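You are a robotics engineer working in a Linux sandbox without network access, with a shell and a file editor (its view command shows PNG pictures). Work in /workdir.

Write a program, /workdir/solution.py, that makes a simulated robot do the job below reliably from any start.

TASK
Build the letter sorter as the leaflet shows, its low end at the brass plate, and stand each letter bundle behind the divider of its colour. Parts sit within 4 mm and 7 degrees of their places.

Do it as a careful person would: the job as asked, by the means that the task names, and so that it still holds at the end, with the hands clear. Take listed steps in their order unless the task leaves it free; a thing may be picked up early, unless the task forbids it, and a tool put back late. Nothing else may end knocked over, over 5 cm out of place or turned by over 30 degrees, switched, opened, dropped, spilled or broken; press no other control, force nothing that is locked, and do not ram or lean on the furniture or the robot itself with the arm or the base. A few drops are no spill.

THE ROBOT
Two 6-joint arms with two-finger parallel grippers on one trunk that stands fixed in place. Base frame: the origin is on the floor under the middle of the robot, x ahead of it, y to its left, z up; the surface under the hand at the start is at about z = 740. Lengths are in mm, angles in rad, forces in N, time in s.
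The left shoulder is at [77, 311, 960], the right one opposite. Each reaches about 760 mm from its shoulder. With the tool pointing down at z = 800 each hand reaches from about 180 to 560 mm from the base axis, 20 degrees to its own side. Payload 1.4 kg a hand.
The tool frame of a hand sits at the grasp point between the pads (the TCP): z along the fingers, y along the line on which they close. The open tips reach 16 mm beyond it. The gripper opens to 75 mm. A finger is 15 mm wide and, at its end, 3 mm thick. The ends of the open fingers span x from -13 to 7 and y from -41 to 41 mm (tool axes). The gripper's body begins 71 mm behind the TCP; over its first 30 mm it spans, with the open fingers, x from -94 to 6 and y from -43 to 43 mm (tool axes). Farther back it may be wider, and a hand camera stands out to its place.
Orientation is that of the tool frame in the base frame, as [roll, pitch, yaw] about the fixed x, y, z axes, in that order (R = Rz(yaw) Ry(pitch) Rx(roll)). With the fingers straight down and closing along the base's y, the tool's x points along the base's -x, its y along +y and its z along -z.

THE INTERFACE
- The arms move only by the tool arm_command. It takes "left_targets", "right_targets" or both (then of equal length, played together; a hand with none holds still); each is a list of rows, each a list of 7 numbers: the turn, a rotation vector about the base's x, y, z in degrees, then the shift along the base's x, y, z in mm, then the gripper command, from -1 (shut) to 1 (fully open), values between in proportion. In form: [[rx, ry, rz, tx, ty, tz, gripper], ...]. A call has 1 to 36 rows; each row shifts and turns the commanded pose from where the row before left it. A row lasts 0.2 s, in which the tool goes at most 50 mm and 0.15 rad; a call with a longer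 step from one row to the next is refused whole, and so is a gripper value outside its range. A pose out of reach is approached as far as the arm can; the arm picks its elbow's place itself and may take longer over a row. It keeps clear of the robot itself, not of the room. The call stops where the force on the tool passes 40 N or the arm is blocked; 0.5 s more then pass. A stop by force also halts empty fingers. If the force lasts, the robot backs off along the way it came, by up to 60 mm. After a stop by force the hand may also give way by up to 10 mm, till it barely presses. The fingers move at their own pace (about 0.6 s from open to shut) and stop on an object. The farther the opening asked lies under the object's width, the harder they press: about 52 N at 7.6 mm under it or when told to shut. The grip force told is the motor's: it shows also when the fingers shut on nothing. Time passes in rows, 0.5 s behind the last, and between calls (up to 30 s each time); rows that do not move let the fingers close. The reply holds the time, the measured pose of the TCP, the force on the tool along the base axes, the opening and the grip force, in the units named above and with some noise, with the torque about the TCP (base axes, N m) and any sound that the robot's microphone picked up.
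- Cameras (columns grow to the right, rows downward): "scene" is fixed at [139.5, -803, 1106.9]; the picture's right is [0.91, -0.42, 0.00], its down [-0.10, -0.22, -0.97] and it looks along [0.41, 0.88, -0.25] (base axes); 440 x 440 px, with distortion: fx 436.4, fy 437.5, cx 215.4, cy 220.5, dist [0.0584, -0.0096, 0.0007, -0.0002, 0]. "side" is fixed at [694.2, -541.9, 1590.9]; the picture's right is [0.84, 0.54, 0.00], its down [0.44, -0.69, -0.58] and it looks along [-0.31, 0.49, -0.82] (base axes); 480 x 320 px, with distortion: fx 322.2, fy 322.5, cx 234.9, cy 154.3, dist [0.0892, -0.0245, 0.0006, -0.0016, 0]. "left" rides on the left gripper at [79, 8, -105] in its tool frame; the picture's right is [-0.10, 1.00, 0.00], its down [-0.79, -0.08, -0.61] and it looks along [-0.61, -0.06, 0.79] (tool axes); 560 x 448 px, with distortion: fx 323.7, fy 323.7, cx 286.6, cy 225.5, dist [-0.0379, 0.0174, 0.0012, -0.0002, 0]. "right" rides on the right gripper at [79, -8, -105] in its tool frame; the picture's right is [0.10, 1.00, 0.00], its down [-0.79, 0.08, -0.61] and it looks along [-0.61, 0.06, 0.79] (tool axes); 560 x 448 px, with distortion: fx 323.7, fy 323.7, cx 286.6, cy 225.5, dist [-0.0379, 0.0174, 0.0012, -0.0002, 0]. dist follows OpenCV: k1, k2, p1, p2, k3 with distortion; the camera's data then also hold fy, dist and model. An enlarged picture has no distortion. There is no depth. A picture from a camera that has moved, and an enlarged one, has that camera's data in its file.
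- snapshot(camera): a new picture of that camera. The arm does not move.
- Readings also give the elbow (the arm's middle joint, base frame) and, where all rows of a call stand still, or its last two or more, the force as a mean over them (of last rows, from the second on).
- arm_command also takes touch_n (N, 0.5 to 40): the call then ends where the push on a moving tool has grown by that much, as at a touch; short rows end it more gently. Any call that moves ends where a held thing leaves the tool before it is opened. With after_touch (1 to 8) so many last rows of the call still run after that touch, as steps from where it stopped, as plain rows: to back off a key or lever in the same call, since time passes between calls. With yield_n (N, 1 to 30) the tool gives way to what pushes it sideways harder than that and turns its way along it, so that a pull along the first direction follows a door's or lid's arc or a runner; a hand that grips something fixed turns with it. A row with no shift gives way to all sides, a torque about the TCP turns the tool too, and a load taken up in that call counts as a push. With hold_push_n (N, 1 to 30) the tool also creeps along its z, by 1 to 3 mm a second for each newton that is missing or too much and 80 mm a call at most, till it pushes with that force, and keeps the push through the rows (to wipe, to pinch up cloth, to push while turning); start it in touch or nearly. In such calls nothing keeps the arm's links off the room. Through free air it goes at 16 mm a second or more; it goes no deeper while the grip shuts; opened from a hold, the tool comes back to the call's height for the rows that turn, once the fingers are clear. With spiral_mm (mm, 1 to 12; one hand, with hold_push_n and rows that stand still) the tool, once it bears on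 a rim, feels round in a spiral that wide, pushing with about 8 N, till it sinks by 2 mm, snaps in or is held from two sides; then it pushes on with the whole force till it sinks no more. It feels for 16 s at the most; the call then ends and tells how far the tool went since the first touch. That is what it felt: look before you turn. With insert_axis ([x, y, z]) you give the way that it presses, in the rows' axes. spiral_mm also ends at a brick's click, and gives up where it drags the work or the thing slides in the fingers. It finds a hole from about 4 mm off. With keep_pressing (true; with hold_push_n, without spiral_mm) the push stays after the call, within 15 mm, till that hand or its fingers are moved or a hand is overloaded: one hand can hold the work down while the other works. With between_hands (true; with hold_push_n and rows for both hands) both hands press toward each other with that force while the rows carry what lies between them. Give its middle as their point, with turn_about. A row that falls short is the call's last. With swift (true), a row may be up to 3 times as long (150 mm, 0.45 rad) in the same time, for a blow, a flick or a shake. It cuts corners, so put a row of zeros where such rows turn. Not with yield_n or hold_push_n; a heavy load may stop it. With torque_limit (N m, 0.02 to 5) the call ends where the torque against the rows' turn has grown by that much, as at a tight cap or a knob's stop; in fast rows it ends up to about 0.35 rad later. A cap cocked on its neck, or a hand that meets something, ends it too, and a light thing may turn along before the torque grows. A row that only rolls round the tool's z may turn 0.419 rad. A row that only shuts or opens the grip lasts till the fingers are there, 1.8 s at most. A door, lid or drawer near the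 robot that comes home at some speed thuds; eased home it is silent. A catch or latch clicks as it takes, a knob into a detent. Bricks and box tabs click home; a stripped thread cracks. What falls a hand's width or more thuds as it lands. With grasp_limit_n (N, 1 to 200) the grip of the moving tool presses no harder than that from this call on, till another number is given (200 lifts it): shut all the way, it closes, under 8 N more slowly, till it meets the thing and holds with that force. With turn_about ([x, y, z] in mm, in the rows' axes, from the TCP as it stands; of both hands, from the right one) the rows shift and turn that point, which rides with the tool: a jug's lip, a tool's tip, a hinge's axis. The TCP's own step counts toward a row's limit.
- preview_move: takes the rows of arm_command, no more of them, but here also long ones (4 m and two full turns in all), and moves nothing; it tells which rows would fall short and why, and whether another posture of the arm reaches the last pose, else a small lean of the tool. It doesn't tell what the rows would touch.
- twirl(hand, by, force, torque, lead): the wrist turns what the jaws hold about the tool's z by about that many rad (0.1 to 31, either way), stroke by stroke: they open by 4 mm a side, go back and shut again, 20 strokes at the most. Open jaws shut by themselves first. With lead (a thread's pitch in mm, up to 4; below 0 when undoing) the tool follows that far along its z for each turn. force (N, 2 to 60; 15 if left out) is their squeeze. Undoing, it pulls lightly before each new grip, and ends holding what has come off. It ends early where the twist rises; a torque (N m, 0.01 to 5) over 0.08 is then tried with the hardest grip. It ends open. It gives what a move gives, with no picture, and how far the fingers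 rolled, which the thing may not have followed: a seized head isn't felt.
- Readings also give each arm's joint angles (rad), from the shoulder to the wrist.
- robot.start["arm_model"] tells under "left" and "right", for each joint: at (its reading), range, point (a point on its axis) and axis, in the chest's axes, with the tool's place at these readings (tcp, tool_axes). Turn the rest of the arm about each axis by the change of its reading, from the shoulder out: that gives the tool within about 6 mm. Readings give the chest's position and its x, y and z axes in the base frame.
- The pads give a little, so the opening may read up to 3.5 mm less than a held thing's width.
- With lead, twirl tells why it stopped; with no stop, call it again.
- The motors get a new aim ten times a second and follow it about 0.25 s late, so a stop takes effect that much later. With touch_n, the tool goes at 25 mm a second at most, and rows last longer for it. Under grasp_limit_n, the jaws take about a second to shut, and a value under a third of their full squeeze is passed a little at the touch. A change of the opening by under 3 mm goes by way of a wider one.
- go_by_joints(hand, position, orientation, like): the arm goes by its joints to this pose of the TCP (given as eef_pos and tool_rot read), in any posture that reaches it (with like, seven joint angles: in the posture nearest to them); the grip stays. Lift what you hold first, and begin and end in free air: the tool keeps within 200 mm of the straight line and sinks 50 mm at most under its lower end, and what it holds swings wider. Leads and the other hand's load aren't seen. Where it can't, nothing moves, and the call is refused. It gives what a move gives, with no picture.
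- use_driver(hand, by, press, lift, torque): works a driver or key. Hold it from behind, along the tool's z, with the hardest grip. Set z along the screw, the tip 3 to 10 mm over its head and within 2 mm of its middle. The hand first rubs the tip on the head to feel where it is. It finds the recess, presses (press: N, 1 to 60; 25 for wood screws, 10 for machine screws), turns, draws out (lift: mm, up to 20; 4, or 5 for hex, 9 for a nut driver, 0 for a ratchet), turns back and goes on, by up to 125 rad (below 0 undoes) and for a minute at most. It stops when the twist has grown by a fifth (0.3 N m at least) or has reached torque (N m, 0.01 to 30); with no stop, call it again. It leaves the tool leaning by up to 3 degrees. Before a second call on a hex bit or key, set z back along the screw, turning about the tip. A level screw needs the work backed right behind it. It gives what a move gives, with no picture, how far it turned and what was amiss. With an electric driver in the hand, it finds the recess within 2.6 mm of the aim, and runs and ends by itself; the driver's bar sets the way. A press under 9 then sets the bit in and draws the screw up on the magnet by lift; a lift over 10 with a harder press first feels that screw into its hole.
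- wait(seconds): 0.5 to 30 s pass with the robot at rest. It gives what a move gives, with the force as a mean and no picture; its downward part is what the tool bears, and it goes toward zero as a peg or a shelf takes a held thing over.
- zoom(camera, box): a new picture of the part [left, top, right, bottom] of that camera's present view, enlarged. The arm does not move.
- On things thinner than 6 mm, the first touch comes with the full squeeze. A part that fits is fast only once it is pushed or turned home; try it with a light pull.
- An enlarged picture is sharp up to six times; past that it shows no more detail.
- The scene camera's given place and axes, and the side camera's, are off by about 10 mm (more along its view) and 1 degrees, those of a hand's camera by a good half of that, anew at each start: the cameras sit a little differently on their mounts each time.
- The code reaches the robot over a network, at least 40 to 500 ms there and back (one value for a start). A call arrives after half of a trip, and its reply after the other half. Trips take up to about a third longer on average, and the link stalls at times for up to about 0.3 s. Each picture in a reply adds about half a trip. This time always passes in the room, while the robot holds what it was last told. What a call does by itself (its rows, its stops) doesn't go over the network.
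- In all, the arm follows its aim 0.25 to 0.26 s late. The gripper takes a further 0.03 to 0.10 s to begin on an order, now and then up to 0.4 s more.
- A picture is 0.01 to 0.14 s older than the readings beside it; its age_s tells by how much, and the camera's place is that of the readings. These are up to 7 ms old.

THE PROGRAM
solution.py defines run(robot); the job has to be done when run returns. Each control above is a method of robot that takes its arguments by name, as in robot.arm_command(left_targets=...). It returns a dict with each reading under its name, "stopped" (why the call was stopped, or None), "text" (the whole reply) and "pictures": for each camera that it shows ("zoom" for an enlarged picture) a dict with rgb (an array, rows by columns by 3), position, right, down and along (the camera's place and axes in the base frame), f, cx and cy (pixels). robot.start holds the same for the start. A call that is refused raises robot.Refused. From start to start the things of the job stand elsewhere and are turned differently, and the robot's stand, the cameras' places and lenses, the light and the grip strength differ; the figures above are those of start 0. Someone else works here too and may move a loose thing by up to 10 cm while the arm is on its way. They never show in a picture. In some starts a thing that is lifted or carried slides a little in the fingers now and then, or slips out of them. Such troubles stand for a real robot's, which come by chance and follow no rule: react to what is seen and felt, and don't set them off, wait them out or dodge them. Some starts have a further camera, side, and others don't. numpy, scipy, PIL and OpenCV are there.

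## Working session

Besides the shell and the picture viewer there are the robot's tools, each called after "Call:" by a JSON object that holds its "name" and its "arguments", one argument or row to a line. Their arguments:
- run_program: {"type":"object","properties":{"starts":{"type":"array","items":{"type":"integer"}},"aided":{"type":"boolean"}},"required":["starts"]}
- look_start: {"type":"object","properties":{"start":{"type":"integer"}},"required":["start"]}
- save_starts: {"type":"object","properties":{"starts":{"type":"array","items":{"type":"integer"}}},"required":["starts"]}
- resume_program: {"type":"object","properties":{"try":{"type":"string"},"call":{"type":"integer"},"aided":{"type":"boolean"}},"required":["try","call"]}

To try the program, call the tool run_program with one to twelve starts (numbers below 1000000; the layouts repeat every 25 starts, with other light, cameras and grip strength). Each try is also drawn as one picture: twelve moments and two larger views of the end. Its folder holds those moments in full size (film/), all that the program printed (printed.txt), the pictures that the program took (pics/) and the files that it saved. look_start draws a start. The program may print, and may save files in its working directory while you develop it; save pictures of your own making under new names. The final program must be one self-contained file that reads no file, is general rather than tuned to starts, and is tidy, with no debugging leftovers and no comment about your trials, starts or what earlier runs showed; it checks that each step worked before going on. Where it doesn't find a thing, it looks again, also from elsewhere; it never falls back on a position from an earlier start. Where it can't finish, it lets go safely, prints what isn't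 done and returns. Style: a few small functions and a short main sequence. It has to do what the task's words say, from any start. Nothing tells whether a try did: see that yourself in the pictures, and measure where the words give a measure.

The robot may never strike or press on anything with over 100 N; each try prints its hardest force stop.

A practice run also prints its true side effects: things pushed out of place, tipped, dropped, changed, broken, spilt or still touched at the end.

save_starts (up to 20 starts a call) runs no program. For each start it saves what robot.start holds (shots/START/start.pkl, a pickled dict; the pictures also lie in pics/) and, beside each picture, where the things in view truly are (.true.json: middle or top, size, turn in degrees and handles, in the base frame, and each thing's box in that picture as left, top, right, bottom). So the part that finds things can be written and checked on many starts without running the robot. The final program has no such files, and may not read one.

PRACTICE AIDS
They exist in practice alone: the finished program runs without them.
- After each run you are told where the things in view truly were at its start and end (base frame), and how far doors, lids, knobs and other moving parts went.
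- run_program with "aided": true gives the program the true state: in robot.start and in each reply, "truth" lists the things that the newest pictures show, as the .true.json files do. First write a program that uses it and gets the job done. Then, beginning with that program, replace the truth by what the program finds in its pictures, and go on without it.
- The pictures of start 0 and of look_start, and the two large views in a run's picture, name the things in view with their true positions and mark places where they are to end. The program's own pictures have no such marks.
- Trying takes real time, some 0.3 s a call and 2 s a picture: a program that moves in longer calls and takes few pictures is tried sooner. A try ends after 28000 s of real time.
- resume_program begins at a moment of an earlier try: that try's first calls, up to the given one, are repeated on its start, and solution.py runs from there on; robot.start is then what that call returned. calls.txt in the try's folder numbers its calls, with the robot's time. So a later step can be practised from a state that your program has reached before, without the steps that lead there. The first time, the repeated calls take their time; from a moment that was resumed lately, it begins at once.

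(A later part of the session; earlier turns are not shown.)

```bash
cd /workdir; cat src/d_*.py src/e_*.py src/f_*.py
```

```text
# ---------------------------------------------------------------- the scene

# For each kind of thing: how far under its top it is gripped, how wide the fingers stand around it when they take it
# and when they let go, and the heights above its place at which it is lined up, each with the miss that is allowed.
KINDS = {'rail': (32, 24, 18, ((45, 4), (20, 1.4))), 'divider': (32, 22, 16, ((65, 4), (45, 1.4))),
         'bundle': (14, 40, 26, ((80, 2.5), (14, 1.5))), 'plinth': (-4, 52, 50, ()), 'holder': (0, 0, 0, ())}
PINCH_WIDTH = {'rail': 56, 'divider': 26.4, 'plinth': 42.4}  # a rail's second step, the tab beside a notch, a groove's wall
PINCHES = {'rail': [((-60, 0, 28), 0)], 'divider': [((x, 0, 1), 90) for x in (-66.8, 66.8)]}  # place and turn


class Thing:
    """A base, or a part that belongs at the pose place on the plinth.

    A part stands in a base at the pose seat. With no base it is in a hand, or it has fallen.
    """

    def __init__(self, name, shape, base=None, seat=np.eye(4), place=None):
        self.name, self.shape, self.base, self.seat, self.place = name, shape, base, seat, place
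        self.T, self.dragged, self.kind = on_table(5000, 0, 0) @ seat, np.zeros(3), name.split()[-1]
        self.share = 0  # of its edges, in the last view that it was fitted to
        self.slot, self.fallen = seat, False  # its seat in its holder, and whether it has yet to be got hold of again
        self.depth, self.wide, self.release, self.hovers = KINDS[self.kind]
        low, high = shape.boxes[:, 0].min(0), shape.boxes[:, 1].max(0)
        self.size, self.middle = high - low, (high + low) / 2
        self.corners = low + self.size * np.indices((2, 2, 2)).reshape(3, -1).T

    def opening(self):
        """How wide the fingers stand as they come down around it."""
        return self.release if self.base and self.base.kind == 'plinth' else self.wide

    def width(self, grip):
        """How far apart it keeps the fingers: by its thickness, or where they pinch it across its edges."""
        return self.size[1] if abs(grip[1, 1]) > .5 else PINCH_WIDTH[self.kind]


def solids_of(things):
    return [(thing.shape, thing.T) for thing in things]


class Scene:
    """The hands, the three bases, and the parts in the order in which they are put in."""

    def __init__(self, robot):
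        self.hands = [Hand(robot, 'left'), Hand(robot, 'right')]
        self.plinth = Thing('plinth', base_shape(190, 212, 24, (-50, 50), [3.6] * 2, 189.2, X))
        boards = Thing('board holder', base_shape(206, 255.4, 22, BOARD_SLOTS, [2.8] * 5 + [3.7] * 2, 191, Y))
        letters = Thing('letter holder', base_shape(164, 224, 26, LETTER_SLOTS, [12.6] * 4, 147, Y))
        self.holders, self.bases, self.parts = [boards, letters], [boards, letters, self.plinth], []
        self.front = self.arranged = None  # the table's near edge, and where the plinth was last found to stand well
        self.troubles, self.random = 0, np.random.default_rng(0)
        for name, slot, side in (('first rail', 6, -1), ('second rail', 5, 1)):
            seat, place = pose((0, BOARD_SLOTS[slot], SLOT_FLOOR)), pose((50 * side, 0, GROOVE_FLOOR), 90 * Z)
            self.parts.append(Thing(name, rail_shape(), boards, seat, place))
        for colour in DIVIDER_ORDER:
            i, seat = LEAFLET.index(colour), pose((0, BOARD_SLOTS[BOARD_KIT.index(colour)], SLOT_FLOOR))
            place = pose((0, SLOT_X[i], GROOVE_FLOOR + STEP_Z[i] - 26))
            self.parts.append(Thing(f'{colour} divider', divider_shape(colour), boards, seat, place))
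        for colour in BUNDLE_ORDER:
            i, seat = LEAFLET.index(colour), pose((0, LETTER_SLOTS[LETTER_KIT.index(colour)], SLOT_FLOOR))
            place = pose((0, SLOT_X[i] + 20, GROOVE_FLOOR + STEP_Z[i + 1]))
            self.parts.append(Thing(f'{colour} bundle', bundle_shape(colour), letters, seat, place))
        self.things = self.bases + self.parts

    def group(self, base):
        return [base] + [part for part in self.parts if part.base is base]

    def move(self, base, T):
        change = T @ inv(base.T)
        for thing in self.group(base):
            thing.T = change @ thing.T

    def headroom(self):
        """A height above which nothing is in the way."""
        return 30 + max(apply(part.T, part.corners)[:, 2].max() for part in self.parts if not self.hand_with(part))

    def table(self):
        shape = Shape()
        shape.box((self.front, -700, TABLE - 30), (690, 700, TABLE))
        return shape, np.eye(4)

    def shuffled(self, cost, spread):
        """Costs of choices, with some chance in them for each trouble in a row, so that a retry goes another way."""
        return cost + self.troubles * spread * self.random.random(len(cost))

    def hand_with(self, part):
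        return next((hand for hand in self.hands if hand.part is part), None)

    def hand_for(self, part):
        return self.hand_with(part) or self.hands[part.kind == 'bundle']

    def holder_of(self, part):
        return self.holders[part.kind == 'bundle']

    def other(self, hand):
        return self.hands[hand is self.hands[0]]


# ---------------------------------------------------------------- finding things

LOOSE_VIEW = (3, 3, 3, 14, 14, 14)  # spreads of beliefs: degrees about, then mm along, a thing's own x, y and z
PLAY = (2.5, .3, .6, 3, 1.2, .4)
SEEN, FOUND = .55, .64  # the share of its edges that a thing must show where it is expected, and elsewhere
WHOLE_TABLE = [(x, y) for x in (400, 550) for y in range(-375, 376, 150)]
VANTAGES = [((170, 190, 1130), (400, 150)), ((230, 330, 1130), (500, 30)), ((250, 330, 1150), (480, 330))]


class Lost(Trouble):
    """A base is not where it was last seen."""

    def __init__(self, base):
        super().__init__(f'the {base.name} is not where it was')
        self.base = base


class Missing(Trouble):
    """A part is not where it should be."""

    def __init__(self, part):
        super().__init__(f'the {part.name} is not where it should be')
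        self.part = part


def calibrate(hand):
    """Finds the camera's cast from the table's colour, and how it sits on the hand from the fingers' outlines."""
    view = hand.look()
    rgb = view.colours(view.project(np.mgrid[360:700:8, -500:500:8, TABLE:TABLE + 1][..., 0].T)).reshape(-1, 3)
    cast = np.ones(3)
    for _ in range(6):
        weight = likeness(rgb * cast, STUFF.index('table')) ** .3
        cast = TABLE_COLOUR / np.average(rgb, axis=0, weights=weight)
    hand.balance = hand.balance * cast
    view.T, view.rgb, view.riders = hand.given_mount, view.rgb * np.float32(cast), []
    fingers = SimpleNamespace(shape=finger_outlines(), T=np.eye(4))
    share = fit([view], [fingers], [], [(view, view.T, (.6, .6, .6, 6, 6, 9), None)], (60, 12, 4))
    if share > .75:
        hand.mount = view.T
    return share > .75


def standing(scene, base):
    """The beliefs that the parts on a base stand at their seats."""
    return [(part, base.T @ part.seat, PLAY, None) for part in scene.group(base)[1:]]


def lock(hand, view, scene, base):
    """Fits the view to a base and its parts, and returns the share of their edges that it shows."""
    group, solids = scene.group(base), scene.things + [scene.other(hand)]
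    loose = (view, view.T, LOOSE_VIEW, None)
    share = best_fit([view], group, solids, loose, (5, 5, 4), (40, 10, 4))
    if share < .35:
        return share
    fit([view], group, solids, [loose], (4,))
    for belief in standing(scene, base):
        if belief[0].share < .7:
            best_fit([view], belief[:1], solids, belief, (4,), (18, 8, 4), (40, 10, 4))
    return fit([view], group, solids, [loose] + standing(scene, base), (4, 4))


def likely_poses(view, scene, base, yaws):
    """The poses of a base on the table at which its colours and those of its parts match the view best."""
    (maps, rays), eye = view.coarse(), view.T[:3, 3]
    maps[:, view.hidden(eye + 500 * (rays - eye), [])] = maps[:, -1] = .25
    grid = np.mgrid[-72:73:12, -72:73:12, :1].reshape(3, -1).T
    taken, found = np.array([other.T[:3, 3] for other in scene.bases if other is not base]), []
    for T in (on_table(*centre, yaw) for centre in WHOLE_TABLE for yaw in yaws):
        solids = [(thing.shape, T @ thing.seat) for thing in scene.group(base)]
        spots = np.concatenate([np.c_[apply(at, shape.spots[:, :3]), shape.spots[:, 3:6] @ at[:3, :3].T,
                                      shape.spots[:, 6]] for shape, at in solids])
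        weight = (spots[:, 3:6] * unit(eye - spots[:, :3])).sum(1)
        seen = weight > .15
        seen[seen] = ~pierced(eye, spots[seen, :3], solids)
        stuff, weight = spots[seen, 6].astype(int), weight[seen]
        weight *= 1 / weight.sum() + 1 / np.bincount(stuff, weight)[stuff] / len(set(stuff))  # rare colours count more
        score = maps[stuff, view.cells(spots[seen, :3] + grid[:, None])] @ weight
        score *= norm(T[:3, 3] + grid[:, None] - taken, axis=-1).min(1) > 160
        found.append((score.max(), shifted(T, grid[score.argmax()])))
    chosen = []
    for _, T in sorted(found, key=lambda item: -item[0]):
        if sum(norm((T - other)[:3, 3]) < 80 for other in chosen) < 6:
            chosen.append(T)
    return chosen[:12]


def adopt(hand, view, scene, base):
    """Takes the hand's height and tilt from a fitted view, and the base's place on the table."""
    change = stepped(view.T, -step_to(hand.T @ hand.mount, view.T) * FLAT) @ inv(view.T)
    scene.move(base, change @ base.T)
    view.T = change @ view.T
    hand.seen_from(view)


def search(hand, view, scene, base, yaws):
    """Looks for a base all over the table and tells whether the view shows it."""
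    group, camera, trials = scene.group(base), view.T, []
    before = [thing.T for thing in group]
    for T in likely_poses(view, scene, base, yaws):
        place_all([view] + group, [camera] + [T @ thing.seat for thing in group])
        trials.append((lock(hand, view, scene, base), view.T, [thing.T for thing in group]))
        if len(trials) > 3 and max(trial[0] for trial in trials) > .8:
            break
    share, view.T, poses = max(trials, key=lambda trial: trial[0])
    place_all(group, poses if share > FOUND else before)
    if share > FOUND:
        adopt(hand, view, scene, base)
    return share > FOUND


def sight(hand, scene, base, focus=None):
    """A fitted view of a base through the hand's camera."""
    view = hand.look(focus)
    share = lock(hand, view, scene, base)
    error = step_to(hand.read @ hand.mount, view.T)
    if share < SEEN or norm(error[:2]) > 10 or abs(error[5]) > 30:
        raise Lost(base)
    adopt(hand, view, scene, base)
    return view


def stand_back(hand, scene, vantage=0):
    (x, y, z), (ahead, aside) = VANTAGES[vantage]
    hand.travel(hand.aimed((x, y * hand.side, z), (ahead, aside * hand.side, TABLE + 20)), scene.headroom())


def find(hand, scene, base, yaws):
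    """Looks over the whole table for a base, from one vantage after the other."""
    for vantage in range(len(VANTAGES)):
        stand_back(hand, scene, vantage)
        if search(hand, hand.look(), scene, base, yaws):
            return
    raise Trouble(f'the {base.name} cannot be found')


def find_again(scene, base):
    for hand in scene.hands:
        stand_back(hand, scene)
    hand = min(scene.hands, key=lambda hand: 1000 * bool(hand.part) - hand.side * base.T[1, 3])
    hand.opening = 75
    find(hand, scene, base, bearing(base.T[:, 0]) + np.arange(-48, 49, 8))


def square_up(scene):
    """Has the right hand find the plinth too, and turns the scene so that both hands are seen where they are read."""
    (left, right), plinth, by_left = scene.hands, scene.plinth, scene.plinth.T
    find(right, scene, plinth, bearing(by_left[:, 0]) + np.arange(-16, 17, 8))
    seen, read = np.array([inv(by_left) @ left.T, inv(plinth.T) @ right.T]), np.array([left.read, right.read])
    T = on_table(0, 0, bearing((read[0] - read[1])[:, 3]) - bearing((seen[0] - seen[1])[:, 3]))
    T[:2, 3] = (read - T @ seen)[:, :2, 3].mean(0)
    scene.move(plinth, T)
    for hand, relative in zip(scene.hands, seen):
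        hand.error = step_to(hand.read, T @ relative)


def table_front(view, plinth):
    """How near to the robot the table reaches in front of the plinth."""
    start = apply(plinth.T, plinth.corners)[:, 0].min() - 15
    points = np.mgrid[start:150:-3, -150:151:10, TABLE:TABLE + 1][:, :, :, 0].transpose(1, 2, 0) + plinth.T[1, 3] * Y
    pixels = view.project(points)
    on_table_top = ((likeness(view.colours(pixels), STUFF.index('table')) > .2) & view.inside(pixels)).mean(1) > .4
    return points[np.argmin(on_table_top), 0, 0]


def end_face(end):
    """Points on an end face of the plinth, and which of them the brass plate would cover."""
    points = np.array([(x, -107, z) for x in np.r_[-84:-44:4, -28:29:4, 48:85:4] for z in (8, 12, 16)])
    return apply(end, points), abs(points[:, 0]) < 30


def plain_sight(eye, end, scene):
    """How squarely an eye sees an end face of the plinth, or zero where too much of it is hidden."""
    points, on_plate = end_face(end)
    free = ~pierced(eye, points, solids_of(scene.things))
    return -end[:3, 1] @ unit(eye - points.mean(0)) * (min(free[on_plate].mean(), free[~on_plate].mean()) > .6)


def face_brass_plate(scene):
    """Looks at an end of the plinth and turns its frame so that the brass plate is at -y."""
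    plinth = scene.plinth
    eyes = [(hand, np.array([x, y * hand.side, 1070])) for hand in scene.hands
            for x in (150, 250, 350) for y in (150, 250, 350, 420)]
    sights = [(hand, eye, turn) for hand, eye in eyes for turn in (0, 180)
              if hand.reach(hand.aimed(eye, plinth.T[:3, 3])) > 0]
    sights.sort(key=lambda s: -plain_sight(s[1], plinth.T @ pose(turn=s[2] * Z), scene))
    for hand, eye, turn in sights[:6]:
        hand.travel(hand.aimed(eye, plinth.T[:3, 3]), scene.headroom())
        sight(hand, scene, plinth)
        view = sight(hand, scene, plinth, apply(plinth.T, plinth.corners))
        points, on_plate = end_face(plinth.T @ pose(turn=turn * Z))
        free = ~view.hidden(points, solids_of(scene.things))
        yellowness = -tint(view.colours(view.project(points)[None])[0])[:, 1]
        stand_back(hand, scene)
        if min((free & on_plate).sum(), (free & ~on_plate).sum()) > 12:
            brass = np.median(yellowness[free & on_plate]) - np.median(yellowness[free & ~on_plate])
            if not .06 < brass < .14:
                plinth.T = plinth.T @ pose(turn=(turn if brass > .1 else turn + 180) * Z)
                return
    raise Trouble('the brass plate cannot be made out')


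def survey(scene):
    (left, right), (boards, letters, plinth) = scene.hands, scene.bases
    for hand in scene.hands:
        if not any(stand_back(hand, scene, vantage) or calibrate(hand) for vantage in range(len(VANTAGES))):
            raise Trouble(f'the {hand.name} camera does not show its fingers')
    find(left, scene, plinth, range(0, 180, 8))
    square_up(scene)
    find(left, scene, boards, range(0, 360, 8))
    find(right, scene, letters, range(0, 360, 8))
    scene.front = table_front(sight(left, scene, plinth), plinth)
    face_brass_plate(scene)


# ---------------------------------------------------------------- choosing grips and places

AMPLE = 20  # mm of reach in hand beyond which more is of no use


def grips_on(thing):
    """Tool poses in a thing's frame, and their awkwardness. The plinth is held by the strip beside a groove."""
    if thing.kind == 'plinth':
        spots = [pose((side * 77.6, along, 28), 90 * Z) for side in (-1, 1) for along in (-65, 0, 65)]
    elif thing.kind == 'rail':
        spots = [pose((x + 20, 0, max(38, top - thing.depth))) for x, top in zip(SLOT_X, STEP_Z[1:])]
    else:
        spots = [pose((x, 0, thing.size[2] - thing.depth)) for x in range(-66, 67, 22) if abs(x) < thing.size[0] / 2 - 12]
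    leans = (0,) if thing.kind == 'plinth' else range(-40, 51, 10)
    return columns((spot @ pose(turn=way * Z) @ DOWN @ pose(turn=-lean * Y), abs(lean) / 8 + norm(spot[:2, 3]) / 25)
                   for spot in spots for way in (0, 180) for lean in leans)


def room_for_hand(tools, opening, solids):
    """Whether the hand touches none of the solids, at each of the tool poses."""
    points = np.concatenate([apply(T, shape.samples[::2, :3]) for shape, T in solids])
    points, hand = points[points[:, 2] > TABLE + 30], hand_shape(opening, camera=True)
    return np.array([clearance(points[norm(points - T[:3, 3], axis=1) < 170], [(hand, T)]).min(initial=9) > 1.2
                     for T in tools], bool)


def others_then(scene, part):
    """The other parts as solids, as they stand when it is the part's turn."""
    index = scene.parts.index(part)
    built = [(other.shape, scene.plinth.T @ other.place) for other in scene.parts[:index]]
    return built + solids_of(scene.parts[index + 1:])


def room_on_plinth(scene, part, grips):
    """The poses that a part may have on the plinth, and for each of them which of the grips can put it there."""
    places = np.array([part.place] + [part.place @ pose(turn=180 * Z)] * (part.kind != 'rail'))
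    solids = others_then(scene, part) + solids_of([scene.plinth])
    fits = np.tile((abs(grips[:, 1, 1]) > .9) & (grips[:, 2, 2] < -.4) & (grips[:, 2, 3] > 30), (len(places), 1))
    for place, some in zip(places, fits):
        some[some] = room_for_hand(scene.plinth.T @ place @ grips[some], part.release, solids)
    return places, fits


def ways_to_put(scene, part):
    """The grips on a part that leave room at both ends, the poses on the plinth that they lead to, their cost."""
    grips, cost = grips_on(part)
    free = room_for_hand(part.T @ grips, part.opening(), others_then(scene, part) + solids_of([part]))
    places, fits = room_on_plinth(scene, part, grips)
    place, grip = np.nonzero(fits & free)
    if not len(grip):
        raise Trouble(f'there is no room to grip the {part.name}')
    return grips[grip], places[place], cost[grip]


def spare_reach(hand, *tools):
    """The least reach in hand at the tool poses and a little above them; a lack of it counts threefold."""
    margins = [hand.reach(shifted(T, up * Z)) for T in tools for up in (0, 40)]
    least = np.min(np.broadcast_arrays(*margins), axis=0)
    return np.minimum(least, AMPLE) + 2 * np.minimum(least, 0)


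def can_slide(scene, base, step):
    """Whether a base stays on the table and off the others when it is slid by the step."""
    rim = base.shape.samples[::3, :3] * (1, 1, 0) + 10 * Z
    others = solids_of(other for other in scene.bases if other is not base)
    path = np.array([apply(stepped(base.T, step * share), rim) for share in np.linspace(0, 1, 8)])
    gaps = clearance(path, others).min(1)
    return path[-1, :, 0].min() > min(scene.front - 10, path[0, :, 0].min()) and gaps.min() >= min(10, gaps[0] - 1)


def best_slide(scene, base, turns, xs, merit):
    """The slide of a base that is worth the most, by the merit of the changes of pose; None if it best stays."""
    steps = np.array([(0, 0, turn, x, y, 0) for turn in turns for x in xs for y in range(-45, 46, 15)])
    steps = steps[[not step.any() or can_slide(scene, base, step) for step in steps]]
    changes = np.array([stepped(base.T, step) @ inv(base.T) for step in steps])
    effort = norm(steps * (0, 0, 5, 1, 2, 0), axis=1)
    best = np.argmin(effort / 25 + 5 * (effort > 0) - merit(changes[:, None]))
    return steps[best] if effort[best] else None


def plinth_slide(scene):
    """The slide that brings the places of all parts that are still to be put in into reach."""
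    def merit(changes):
        total = sum(spare_reach(hand, changes[:, 0] @ scene.plinth.T @ hand.part.place @ inv(hand.hold))
                    for hand in scene.hands if hand.part)
        for part in scene.parts:
            if part.base in scene.holders:
                grips, places, cost = ways_to_put(scene, part)
                drawn_near = shifted(part.T, -X * max(0, part.T[0, 3] - 480))
                reach = spare_reach(scene.hand_for(part), drawn_near @ grips, changes @ scene.plinth.T @ places @ grips)
                total += (reach - cost / 4).max(1)
        return total / len(scene.group(scene.plinth))
    return best_slide(scene, scene.plinth, range(-30, 31, 10), range(-220, 61, 10), merit)


def holder_slide(scene, part):
    """The slide of its holder that brings a part into reach; for the last part, that takes the holder back."""
    hand, holder, (grips, places, cost) = scene.hand_for(part), part.base, ways_to_put(scene, part)

    def merit(changes):
        if scene.group(holder) == [holder, part]:
            astray = holder.dragged + (changes[:, 0] @ holder.T - holder.T)[:, :3, 3]
            return -norm(astray, axis=1) * (norm(holder.dragged) > 25)
        return (spare_reach(hand, changes @ part.T @ grips, scene.plinth.T @ places @ grips) - cost / 4).max(1)
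    return best_slide(scene, holder, [0], range(-220, 221, 10), merit)


def best_way(scene, part):
    """The grip on a part, and the pose on the plinth that it then gets."""
    grips, places, cost = ways_to_put(scene, part)
    reach = spare_reach(scene.hand_for(part), part.T @ grips, scene.plinth.T @ places @ grips)
    best = np.argmax(reach - scene.shuffled(cost, 2))
    return grips[best], places[best]


def best_handle(scene, base, step):
    """The hand, the thing and the grip by which a base is slid: its nearest part, or else the bare plinth itself."""
    thing = min(scene.group(base)[1:] or [base], key=lambda part: part.T[0, 3] + 1000 * (part.kind == 'bundle'))
    grips, cost = grips_on(thing)
    start, end = thing.T @ grips, stepped(base.T, step) @ inv(base.T) @ thing.T @ grips
    bystanders = [base] + [part for part in scene.parts if part.base is not base]
    for tools, things in ((start, scene.parts), (end, bystanders)):
        cost += 100 * ~room_for_hand(tools, thing.opening() + 4, solids_of(things))
    hands, cost = scene.hands if base is scene.plinth else [scene.hand_for(thing)], scene.shuffled(cost, 2)
    merits = np.array([spare_reach(hand, start, end) - cost - abs(start[:, 1, 3] - hand.shoulder[1]) / 100
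                       - 1000 * bool(hand.part) for hand in hands])
    which, best = np.unravel_index(merits.argmax(), merits.shape)
    return hands[which], thing, grips[best]


def lookout(hand, scene, place, tool):
    """A pose from which the hand's camera sees a part at its place at a slant, well away from the tool that holds it."""
    target = apply(place, 50 * Z)
    eyes = np.mgrid[120:461:30, 220:491:30, 1020:1101:40].reshape(3, -1).T * (1, hand.side, 1)
    poses = np.array([hand.aimed(eye, target) for eye in eyes])
    slant = np.degrees(np.arccos(abs(unit((eyes - target)[:, :2]) @ place[:2, 1])))
    room = [norm((apply(T, HAND_CORNERS)[:, None] - apply(tool, HAND_CORNERS))[..., :2], axis=-1).min() for T in poses]
    cost = abs(slant - 45) + norm(eyes - target, axis=1) / 8 + norm(poses[:, :3, 3] - hand.T[:3, 3], axis=1) / 30
    cost += np.interp(room, (0, 100, 140), (1000, 30, 0)) + 20 * np.maximum(0, 10 - hand.reach(poses))
    return poses[np.argmin(scene.shuffled(cost, 30))]
```

```bash
cd /workdir; cat src/g_*.py src/i_*.py
```

```text
# ---------------------------------------------------------------- handling things

def home_in(hand, goal, look, tolerance, out=Z):
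    """Moves to the pose that goal() gives and looks, until the fingertips or the foot of the part are there.

    It always arrives from above, so that the joints' friction acts as it will on the way down.
    """
    for attempt in range(7):
        hand.go(shifted(goal(), max(10, (hand.T - goal())[:3, 3] @ out) * out), goal(), pace=15)
        look()
        points = apply(hand.hold, hand.part.corners[::2]) if hand.part else [(-15, 0, 16), (15, 0, 16)]
        off = apply(hand.T, points) - apply(hand.eased(goal()), points)
        if norm(off - .6 * np.outer(off @ out, out), axis=1).max() < tolerance + attempt / 8:
            return
    raise Trouble(f'the {hand.name} hand does not settle where it should')


def approach(hand, scene, thing, grip):
    """Has the other hand make way, and moves to above the grip on a thing."""
    other = scene.other(hand)
    if other.side * other.T[1, 3] < 100 or thing.base not in scene.holders:
        stand_back(other, scene, 2)
    hand.opening = thing.opening()
    hand.travel(thing.T @ grip, scene.headroom())


def eye_on(hand, scene, thing, spread=(3, 3, 3, 10, 10, 10)):
    """Measures with the hand's camera where a thing is: with its base if it has one, or else by itself."""
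    if thing.base or thing in scene.bases:
        sight(hand, scene, thing.base or thing)
    else:
        view, solids = hand.look(), scene.things + [scene.other(hand)]
        if abs(unit(apply(inv(thing.T), view.T[:3, 3]) - thing.middle)[1]) < .2:
            spread = (1, .05, 1, .1, 8, .1)  # seen edge on, it tells little of where it is within its own plane
        thing.share = best_fit([view], [thing], solids, (thing, thing.T, spread, None), (6, 4), (18, 6, 4), (50, 12, 4))
    if thing.share < .35:
        raise Lost(thing) if thing in scene.bases else Missing(thing)


def take(hand, scene, thing, grip, out=Z):
    """Comes to a thing from the direction out, and closes on it at the grip. Returns its pose in the tool frame."""
    eye_on(hand, scene, thing)
    width, clear = thing.width(grip), ((apply(thing.T, thing.corners) - (thing.T @ grip)[:3, 3]) @ out).max() + 28
    for up in [clear] + [20] * int(clear > 65):
        home_in(hand, lambda: shifted(thing.T @ grip, up * out), lambda: eye_on(hand, scene, thing),
                np.clip((hand.opening - width) / 6, .7, 2.5), out)
    hand.go(thing.T @ grip, pace=8)
    off = own_step(thing.T @ grip, hand.T) * (0, 1, 0, 1, 0, 1)
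    tilted = 40 * np.sqrt(1 - min(1, abs(grip[:3, 1]).max()) ** 2)  # a slant grip shuts only as the thing is lifted
    if not -2.8 < hand.grip(0) + 1 - width < 2.8 + tilted or abs(off[5]) > 12:
        let_go(hand, thing, out)
        raise Trouble(f'the grip on the {thing.name} has failed')
    return inv(grip @ pose(off[3:], off[:3]))


def let_go(hand, thing, out=Z):
    """Opens the hand and draws it back."""
    hand.part = None
    hand.grip(np.clip(hand.width + 5, thing.release, 75))
    hand.go(shifted(hand.T, (thing.depth + 40) * out))


def drag(hand, scene, base, goal):
    """Takes the base that the hand has hold of to the goal, in short pulls between which the hand eases its weight off."""
    start, target, hold = hand.T, goal @ inv(base.T) @ hand.T, inv(hand.T) @ base.T
    for _ in range(int(norm(step_to(start, target)[3:]) / 25) + 8):
        step = step_to(hand.T, target)
        length = norm(step[2:5] * (2, 1, 1))
        if length < 5:
            return
        step[2:5] *= min(1, 25 / length)
        step[5] = min(0, step[5]) + max(0, hand.force[2]) / 3
        hand.follow([stepped(hand.T, step)], pace=6)
        scene.move(base, stepped(start, step_to(start, hand.T) * FLAT) @ hold)


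def slide(scene, base, step):
    """Drags a base over the table by the step, and looks where it has got to."""
    hand, thing, grip = best_handle(scene, base, step)
    approach(hand, scene, thing, grip)
    take(hand, scene, thing, grip)
    start = base.T
    with suppress(Trouble):
        drag(hand, scene, base, stepped(start, step))
    try:
        hand.relax()
        let_go(hand, thing)
        sight(hand, scene, base)
    except Lost:
        find_again(scene, base)
    finally:
        base.dragged += (base.T - start)[:3, 3]


def close_up(observer, scene, part):
    """A fitted view of the plinth, enlarged on it and on the part."""
    focus = np.concatenate([apply(thing.T, thing.corners) for thing in (scene.plinth, part)])
    return sight(observer, scene, scene.plinth, focus)


def watch(hand, scene):
    """Measures the part in the hand against the plinth, with the other hand's camera and with the hand's own."""
    part, plinth = hand.part, scene.plinth
    side, own = close_up(scene.other(hand), scene, part), hand.look()
    movers = [side, own, part] + scene.group(plinth)[1:]
    start, trials = [mover.T for mover in movers], []
    for radii in ((), (6, 4), (18, 6, 4), (50, 12, 4)):
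        place_all(movers, start)
        fit([side], [part], scene.things + [hand], [(part, part.T, (3, 4, 3, 12, 12, 12), None)], radii)
        own.T = part.T @ inv(hand.hold) @ hand.mount
        side.riders = side.riders[:1] + [(hand.shape, inv(side.T) @ own.T @ inv(hand.mount))]
        beliefs = [(side, side.T, LOOSE_VIEW, None), (own, own.T, LOOSE_VIEW, None),
                   (part, inv(hand.mount) @ hand.hold, (.7, 2, .7, 4, 1, 4), own)] + standing(scene, plinth)
        share = fit([side, own], scene.group(plinth) + [part], scene.things, beliefs, (12, 5, 4))
        trials.append(((share + part.share) / 2, [mover.T for mover in movers]))
        side.riders = side.riders[:1]
        if trials[-1][0] > .87:
            break
    share, poses = max(trials, key=lambda trial: trial[0])
    place_all(movers, poses if share > FOUND else start)
    if share <= FOUND:
        raise Trouble(f'the {part.name} is not seen in the hand')
    hand.hold = inv(own.T @ inv(hand.mount)) @ part.T
    hand.seen_from(own)


def in_place(scene, part, aside, above):
    """Whether the corners of a part's foot lie no farther aside of and above their places, and it stands upright."""
    goal = scene.plinth.T @ part.place
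    off = apply(part.T, part.corners[::2]) - apply(goal, part.corners[::2])
    return norm(off[:, :2], axis=1).max() < aside and abs(off[:, 2]).max() < above and near(part.T, goal, 9, 6.5)


def put(hand, scene):
    """Carries the part in the hand to its place on the plinth, seats it and lets go."""
    part, plinth = hand.part, scene.plinth
    # A rail wedges when its far end rubs on the groove's end. After a miss, the aim goes a little to either side.
    aside = pose((.6 * np.sign(inv(hand.hold)[0, 3]) * (part.kind == 'rail'), (0, .8, -.8)[scene.troubles % 3], 0))

    def above(up):
        return shifted(plinth.T @ part.place @ aside @ inv(hand.hold), up * Z)

    if not near(hand.T, above(25), 15, 15):
        hand.travel(above(0), scene.headroom())
    watch(hand, scene)
    if not near(hand.eased(above(0)), above(0), 60, 12):
        raise Trouble(f'the place of the {part.name} is out of reach')
    for up, tolerance in part.hovers:
        home_in(hand, lambda: above(up), lambda: watch(hand, scene), tolerance)
    hand.go(above(-3), pace=5)
    watch(hand, scene)
    if not in_place(scene, part, 3.2, 11.5):
        raise Trouble(f'the {part.name} has not gone in')
    part.base, part.seat = plinth, part.place
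    let_go(hand, part)


def put_back(hand, scene):
    """Stands the part in the hand in its slot again."""
    part, holder = hand.part, scene.holder_of(hand.part)
    seats = [part.slot, part.slot @ pose(turn=180 * Z)]
    seat = max(seats, key=lambda seat: hand.reach(holder.T @ seat @ inv(hand.hold)))

    def above(up):
        return shifted(holder.T @ seat @ inv(hand.hold), up * Z)

    stand_back(scene.other(hand), scene, 2)
    hand.travel(above(0), scene.headroom())
    sight(hand, scene, holder)
    home_in(hand, lambda: above(28), lambda: sight(hand, scene, holder), 1.4)
    hand.go(above(-1), pace=5)
    part.base, part.seat, part.fallen = holder, seat, False
    let_go(hand, part)


def lay_down(hand, scene):
    """Lowers the part in the hand onto the freest spot of the table and lets go."""
    part, spots = hand.part, np.mgrid[scene.front + 70:560:20, -500:501:20, TABLE + 10:TABLE + 11].reshape(3, -1).T
    low = hand.raised(pose(turn=hand.posture(hand.T)[1][0] * Z) @ DOWN, TABLE)
    tools = np.array([shifted(low, (spot - apply(low @ hand.hold, part.middle)) * (1, 1, 0)) for spot in spots])
    best = np.argmax(np.minimum(clearance(spots, solids_of(scene.bases)), 120) + 3 * spare_reach(hand, tools))
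    with suppress(Trouble):
        hand.travel(tools[best], scene.headroom())
        hand.go(tools[best], pace=6)
    let_go(hand, part)


# ---------------------------------------------------------------- the job

def arrange(scene, part):
    """Slides the plinth and the part's holder as far as it takes to have both in reach."""
    for _ in range(5):
        settled = scene.arranged is not None and near(scene.arranged, scene.plinth.T, 30, 10)
        if not settled and (step := plinth_slide(scene)) is not None:
            slide(scene, scene.plinth, step)
        elif part.base in scene.holders and (step := holder_slide(scene, part)) is not None:
            slide(scene, part.base, step)
            scene.arranged = None
        else:
            break
    scene.arranged = scene.plinth.T


def build(scene, part):
    """Puts a part in, from its holder or from wherever an earlier attempt has left it, and checks it."""
    if part.fallen:
        retrieve(scene, part)
    elif scene.troubles == 5 and scene.hand_with(part):
        put_back(scene.hand_with(part), scene)
    hand, plinth = scene.hand_for(part), scene.plinth
    observer = scene.other(hand)
    arrange(scene, part)
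    if not hand.part:
        grip, part.place = best_way(scene, part)
        hand.hold = inv(grip)
        approach(hand, scene, part, grip)
    observer.opening, place = 75, plinth.T @ part.place
    observer.travel(lookout(observer, scene, place, place @ inv(hand.hold)), scene.headroom())
    if not hand.part:
        hand.hold = take(hand, scene, part, grip)
        hand.part, part.base = part, None
        hand.go(shifted(hand.T, 25 * Z), pace=6)
    sight(observer, scene, plinth)
    put(hand, scene)
    close_up(observer, scene, part)
    if part.share < .3 or not in_place(scene, part, 4, 3.5):
        raise Trouble(f'the {part.name} has not stayed in its place')


def recover(scene, trouble):
    """Finds out how things stand after a trouble."""
    for hand in scene.hands:
        if (part := hand.part) and hand.width < 1:
            part.T = shifted(part.T, Z * (TABLE - apply(part.T, part.corners)[:, 2].min()))
            part.fallen, hand.part = True, None
    if isinstance(trouble, Missing) and not scene.hand_with(trouble.part):
        trouble.part.fallen, trouble.part.base = True, None
    scene.arranged = None
    if isinstance(trouble, Lost):
        find_again(scene, trouble.base)


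def persist(task, scene, *arguments):
    """Does a task, and after a trouble takes stock and tries again."""
    last = None
    for scene.troubles in range(12):
        try:
            if last:
                recover(scene, last)
            return task(scene, *arguments)
        except Trouble as trouble:
            print(f'Trouble: {trouble}.')
            last = trouble
    raise last


def misplaced(scene):
    """The parts that neither hand's camera shows in their places."""
    doubtful = scene.parts
    for hand in scene.hands:
        stand_back(scene.other(hand), scene)
        place = scene.plinth.T @ doubtful[-1].place
        hand.opening = 75
        hand.travel(lookout(hand, scene, place, scene.other(hand).T), scene.headroom())
        sight(hand, scene, scene.plinth)
        close_up(hand, scene, doubtful[-1])
        doubtful = [part for part in doubtful if part.share < .25 or not in_place(scene, part, 5, 5)]
        if not doubtful:
            break
    return doubtful


def withdraw(scene):
    """Sets down what the hands still hold, and takes them clear of the work."""
    for hand in scene.hands:
        with suppress(Trouble):
            if hand.part and hand.width > 1 and not hand.part.fallen:
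                put_back(hand, scene)
        with suppress(Trouble):
            if hand.part and hand.width > 1:
                lay_down(hand, scene)
        with suppress(Trouble):
            hand.part = None
            stand_back(hand, scene)


def run(robot):
    scene = Scene(robot)
    undone = list(scene.parts)
    try:
        persist(survey, scene)
        for part in scene.parts:
            persist(build, scene, part)
            undone.remove(part)
        undone = persist(misplaced, scene)
    except Trouble as trouble:
        print(f'Giving up: {trouble}.')
    withdraw(scene)
    print('Not in place: ' + ', '.join(part.name for part in undone) + '.' if undone else 'The sorter is built and filled.')
```

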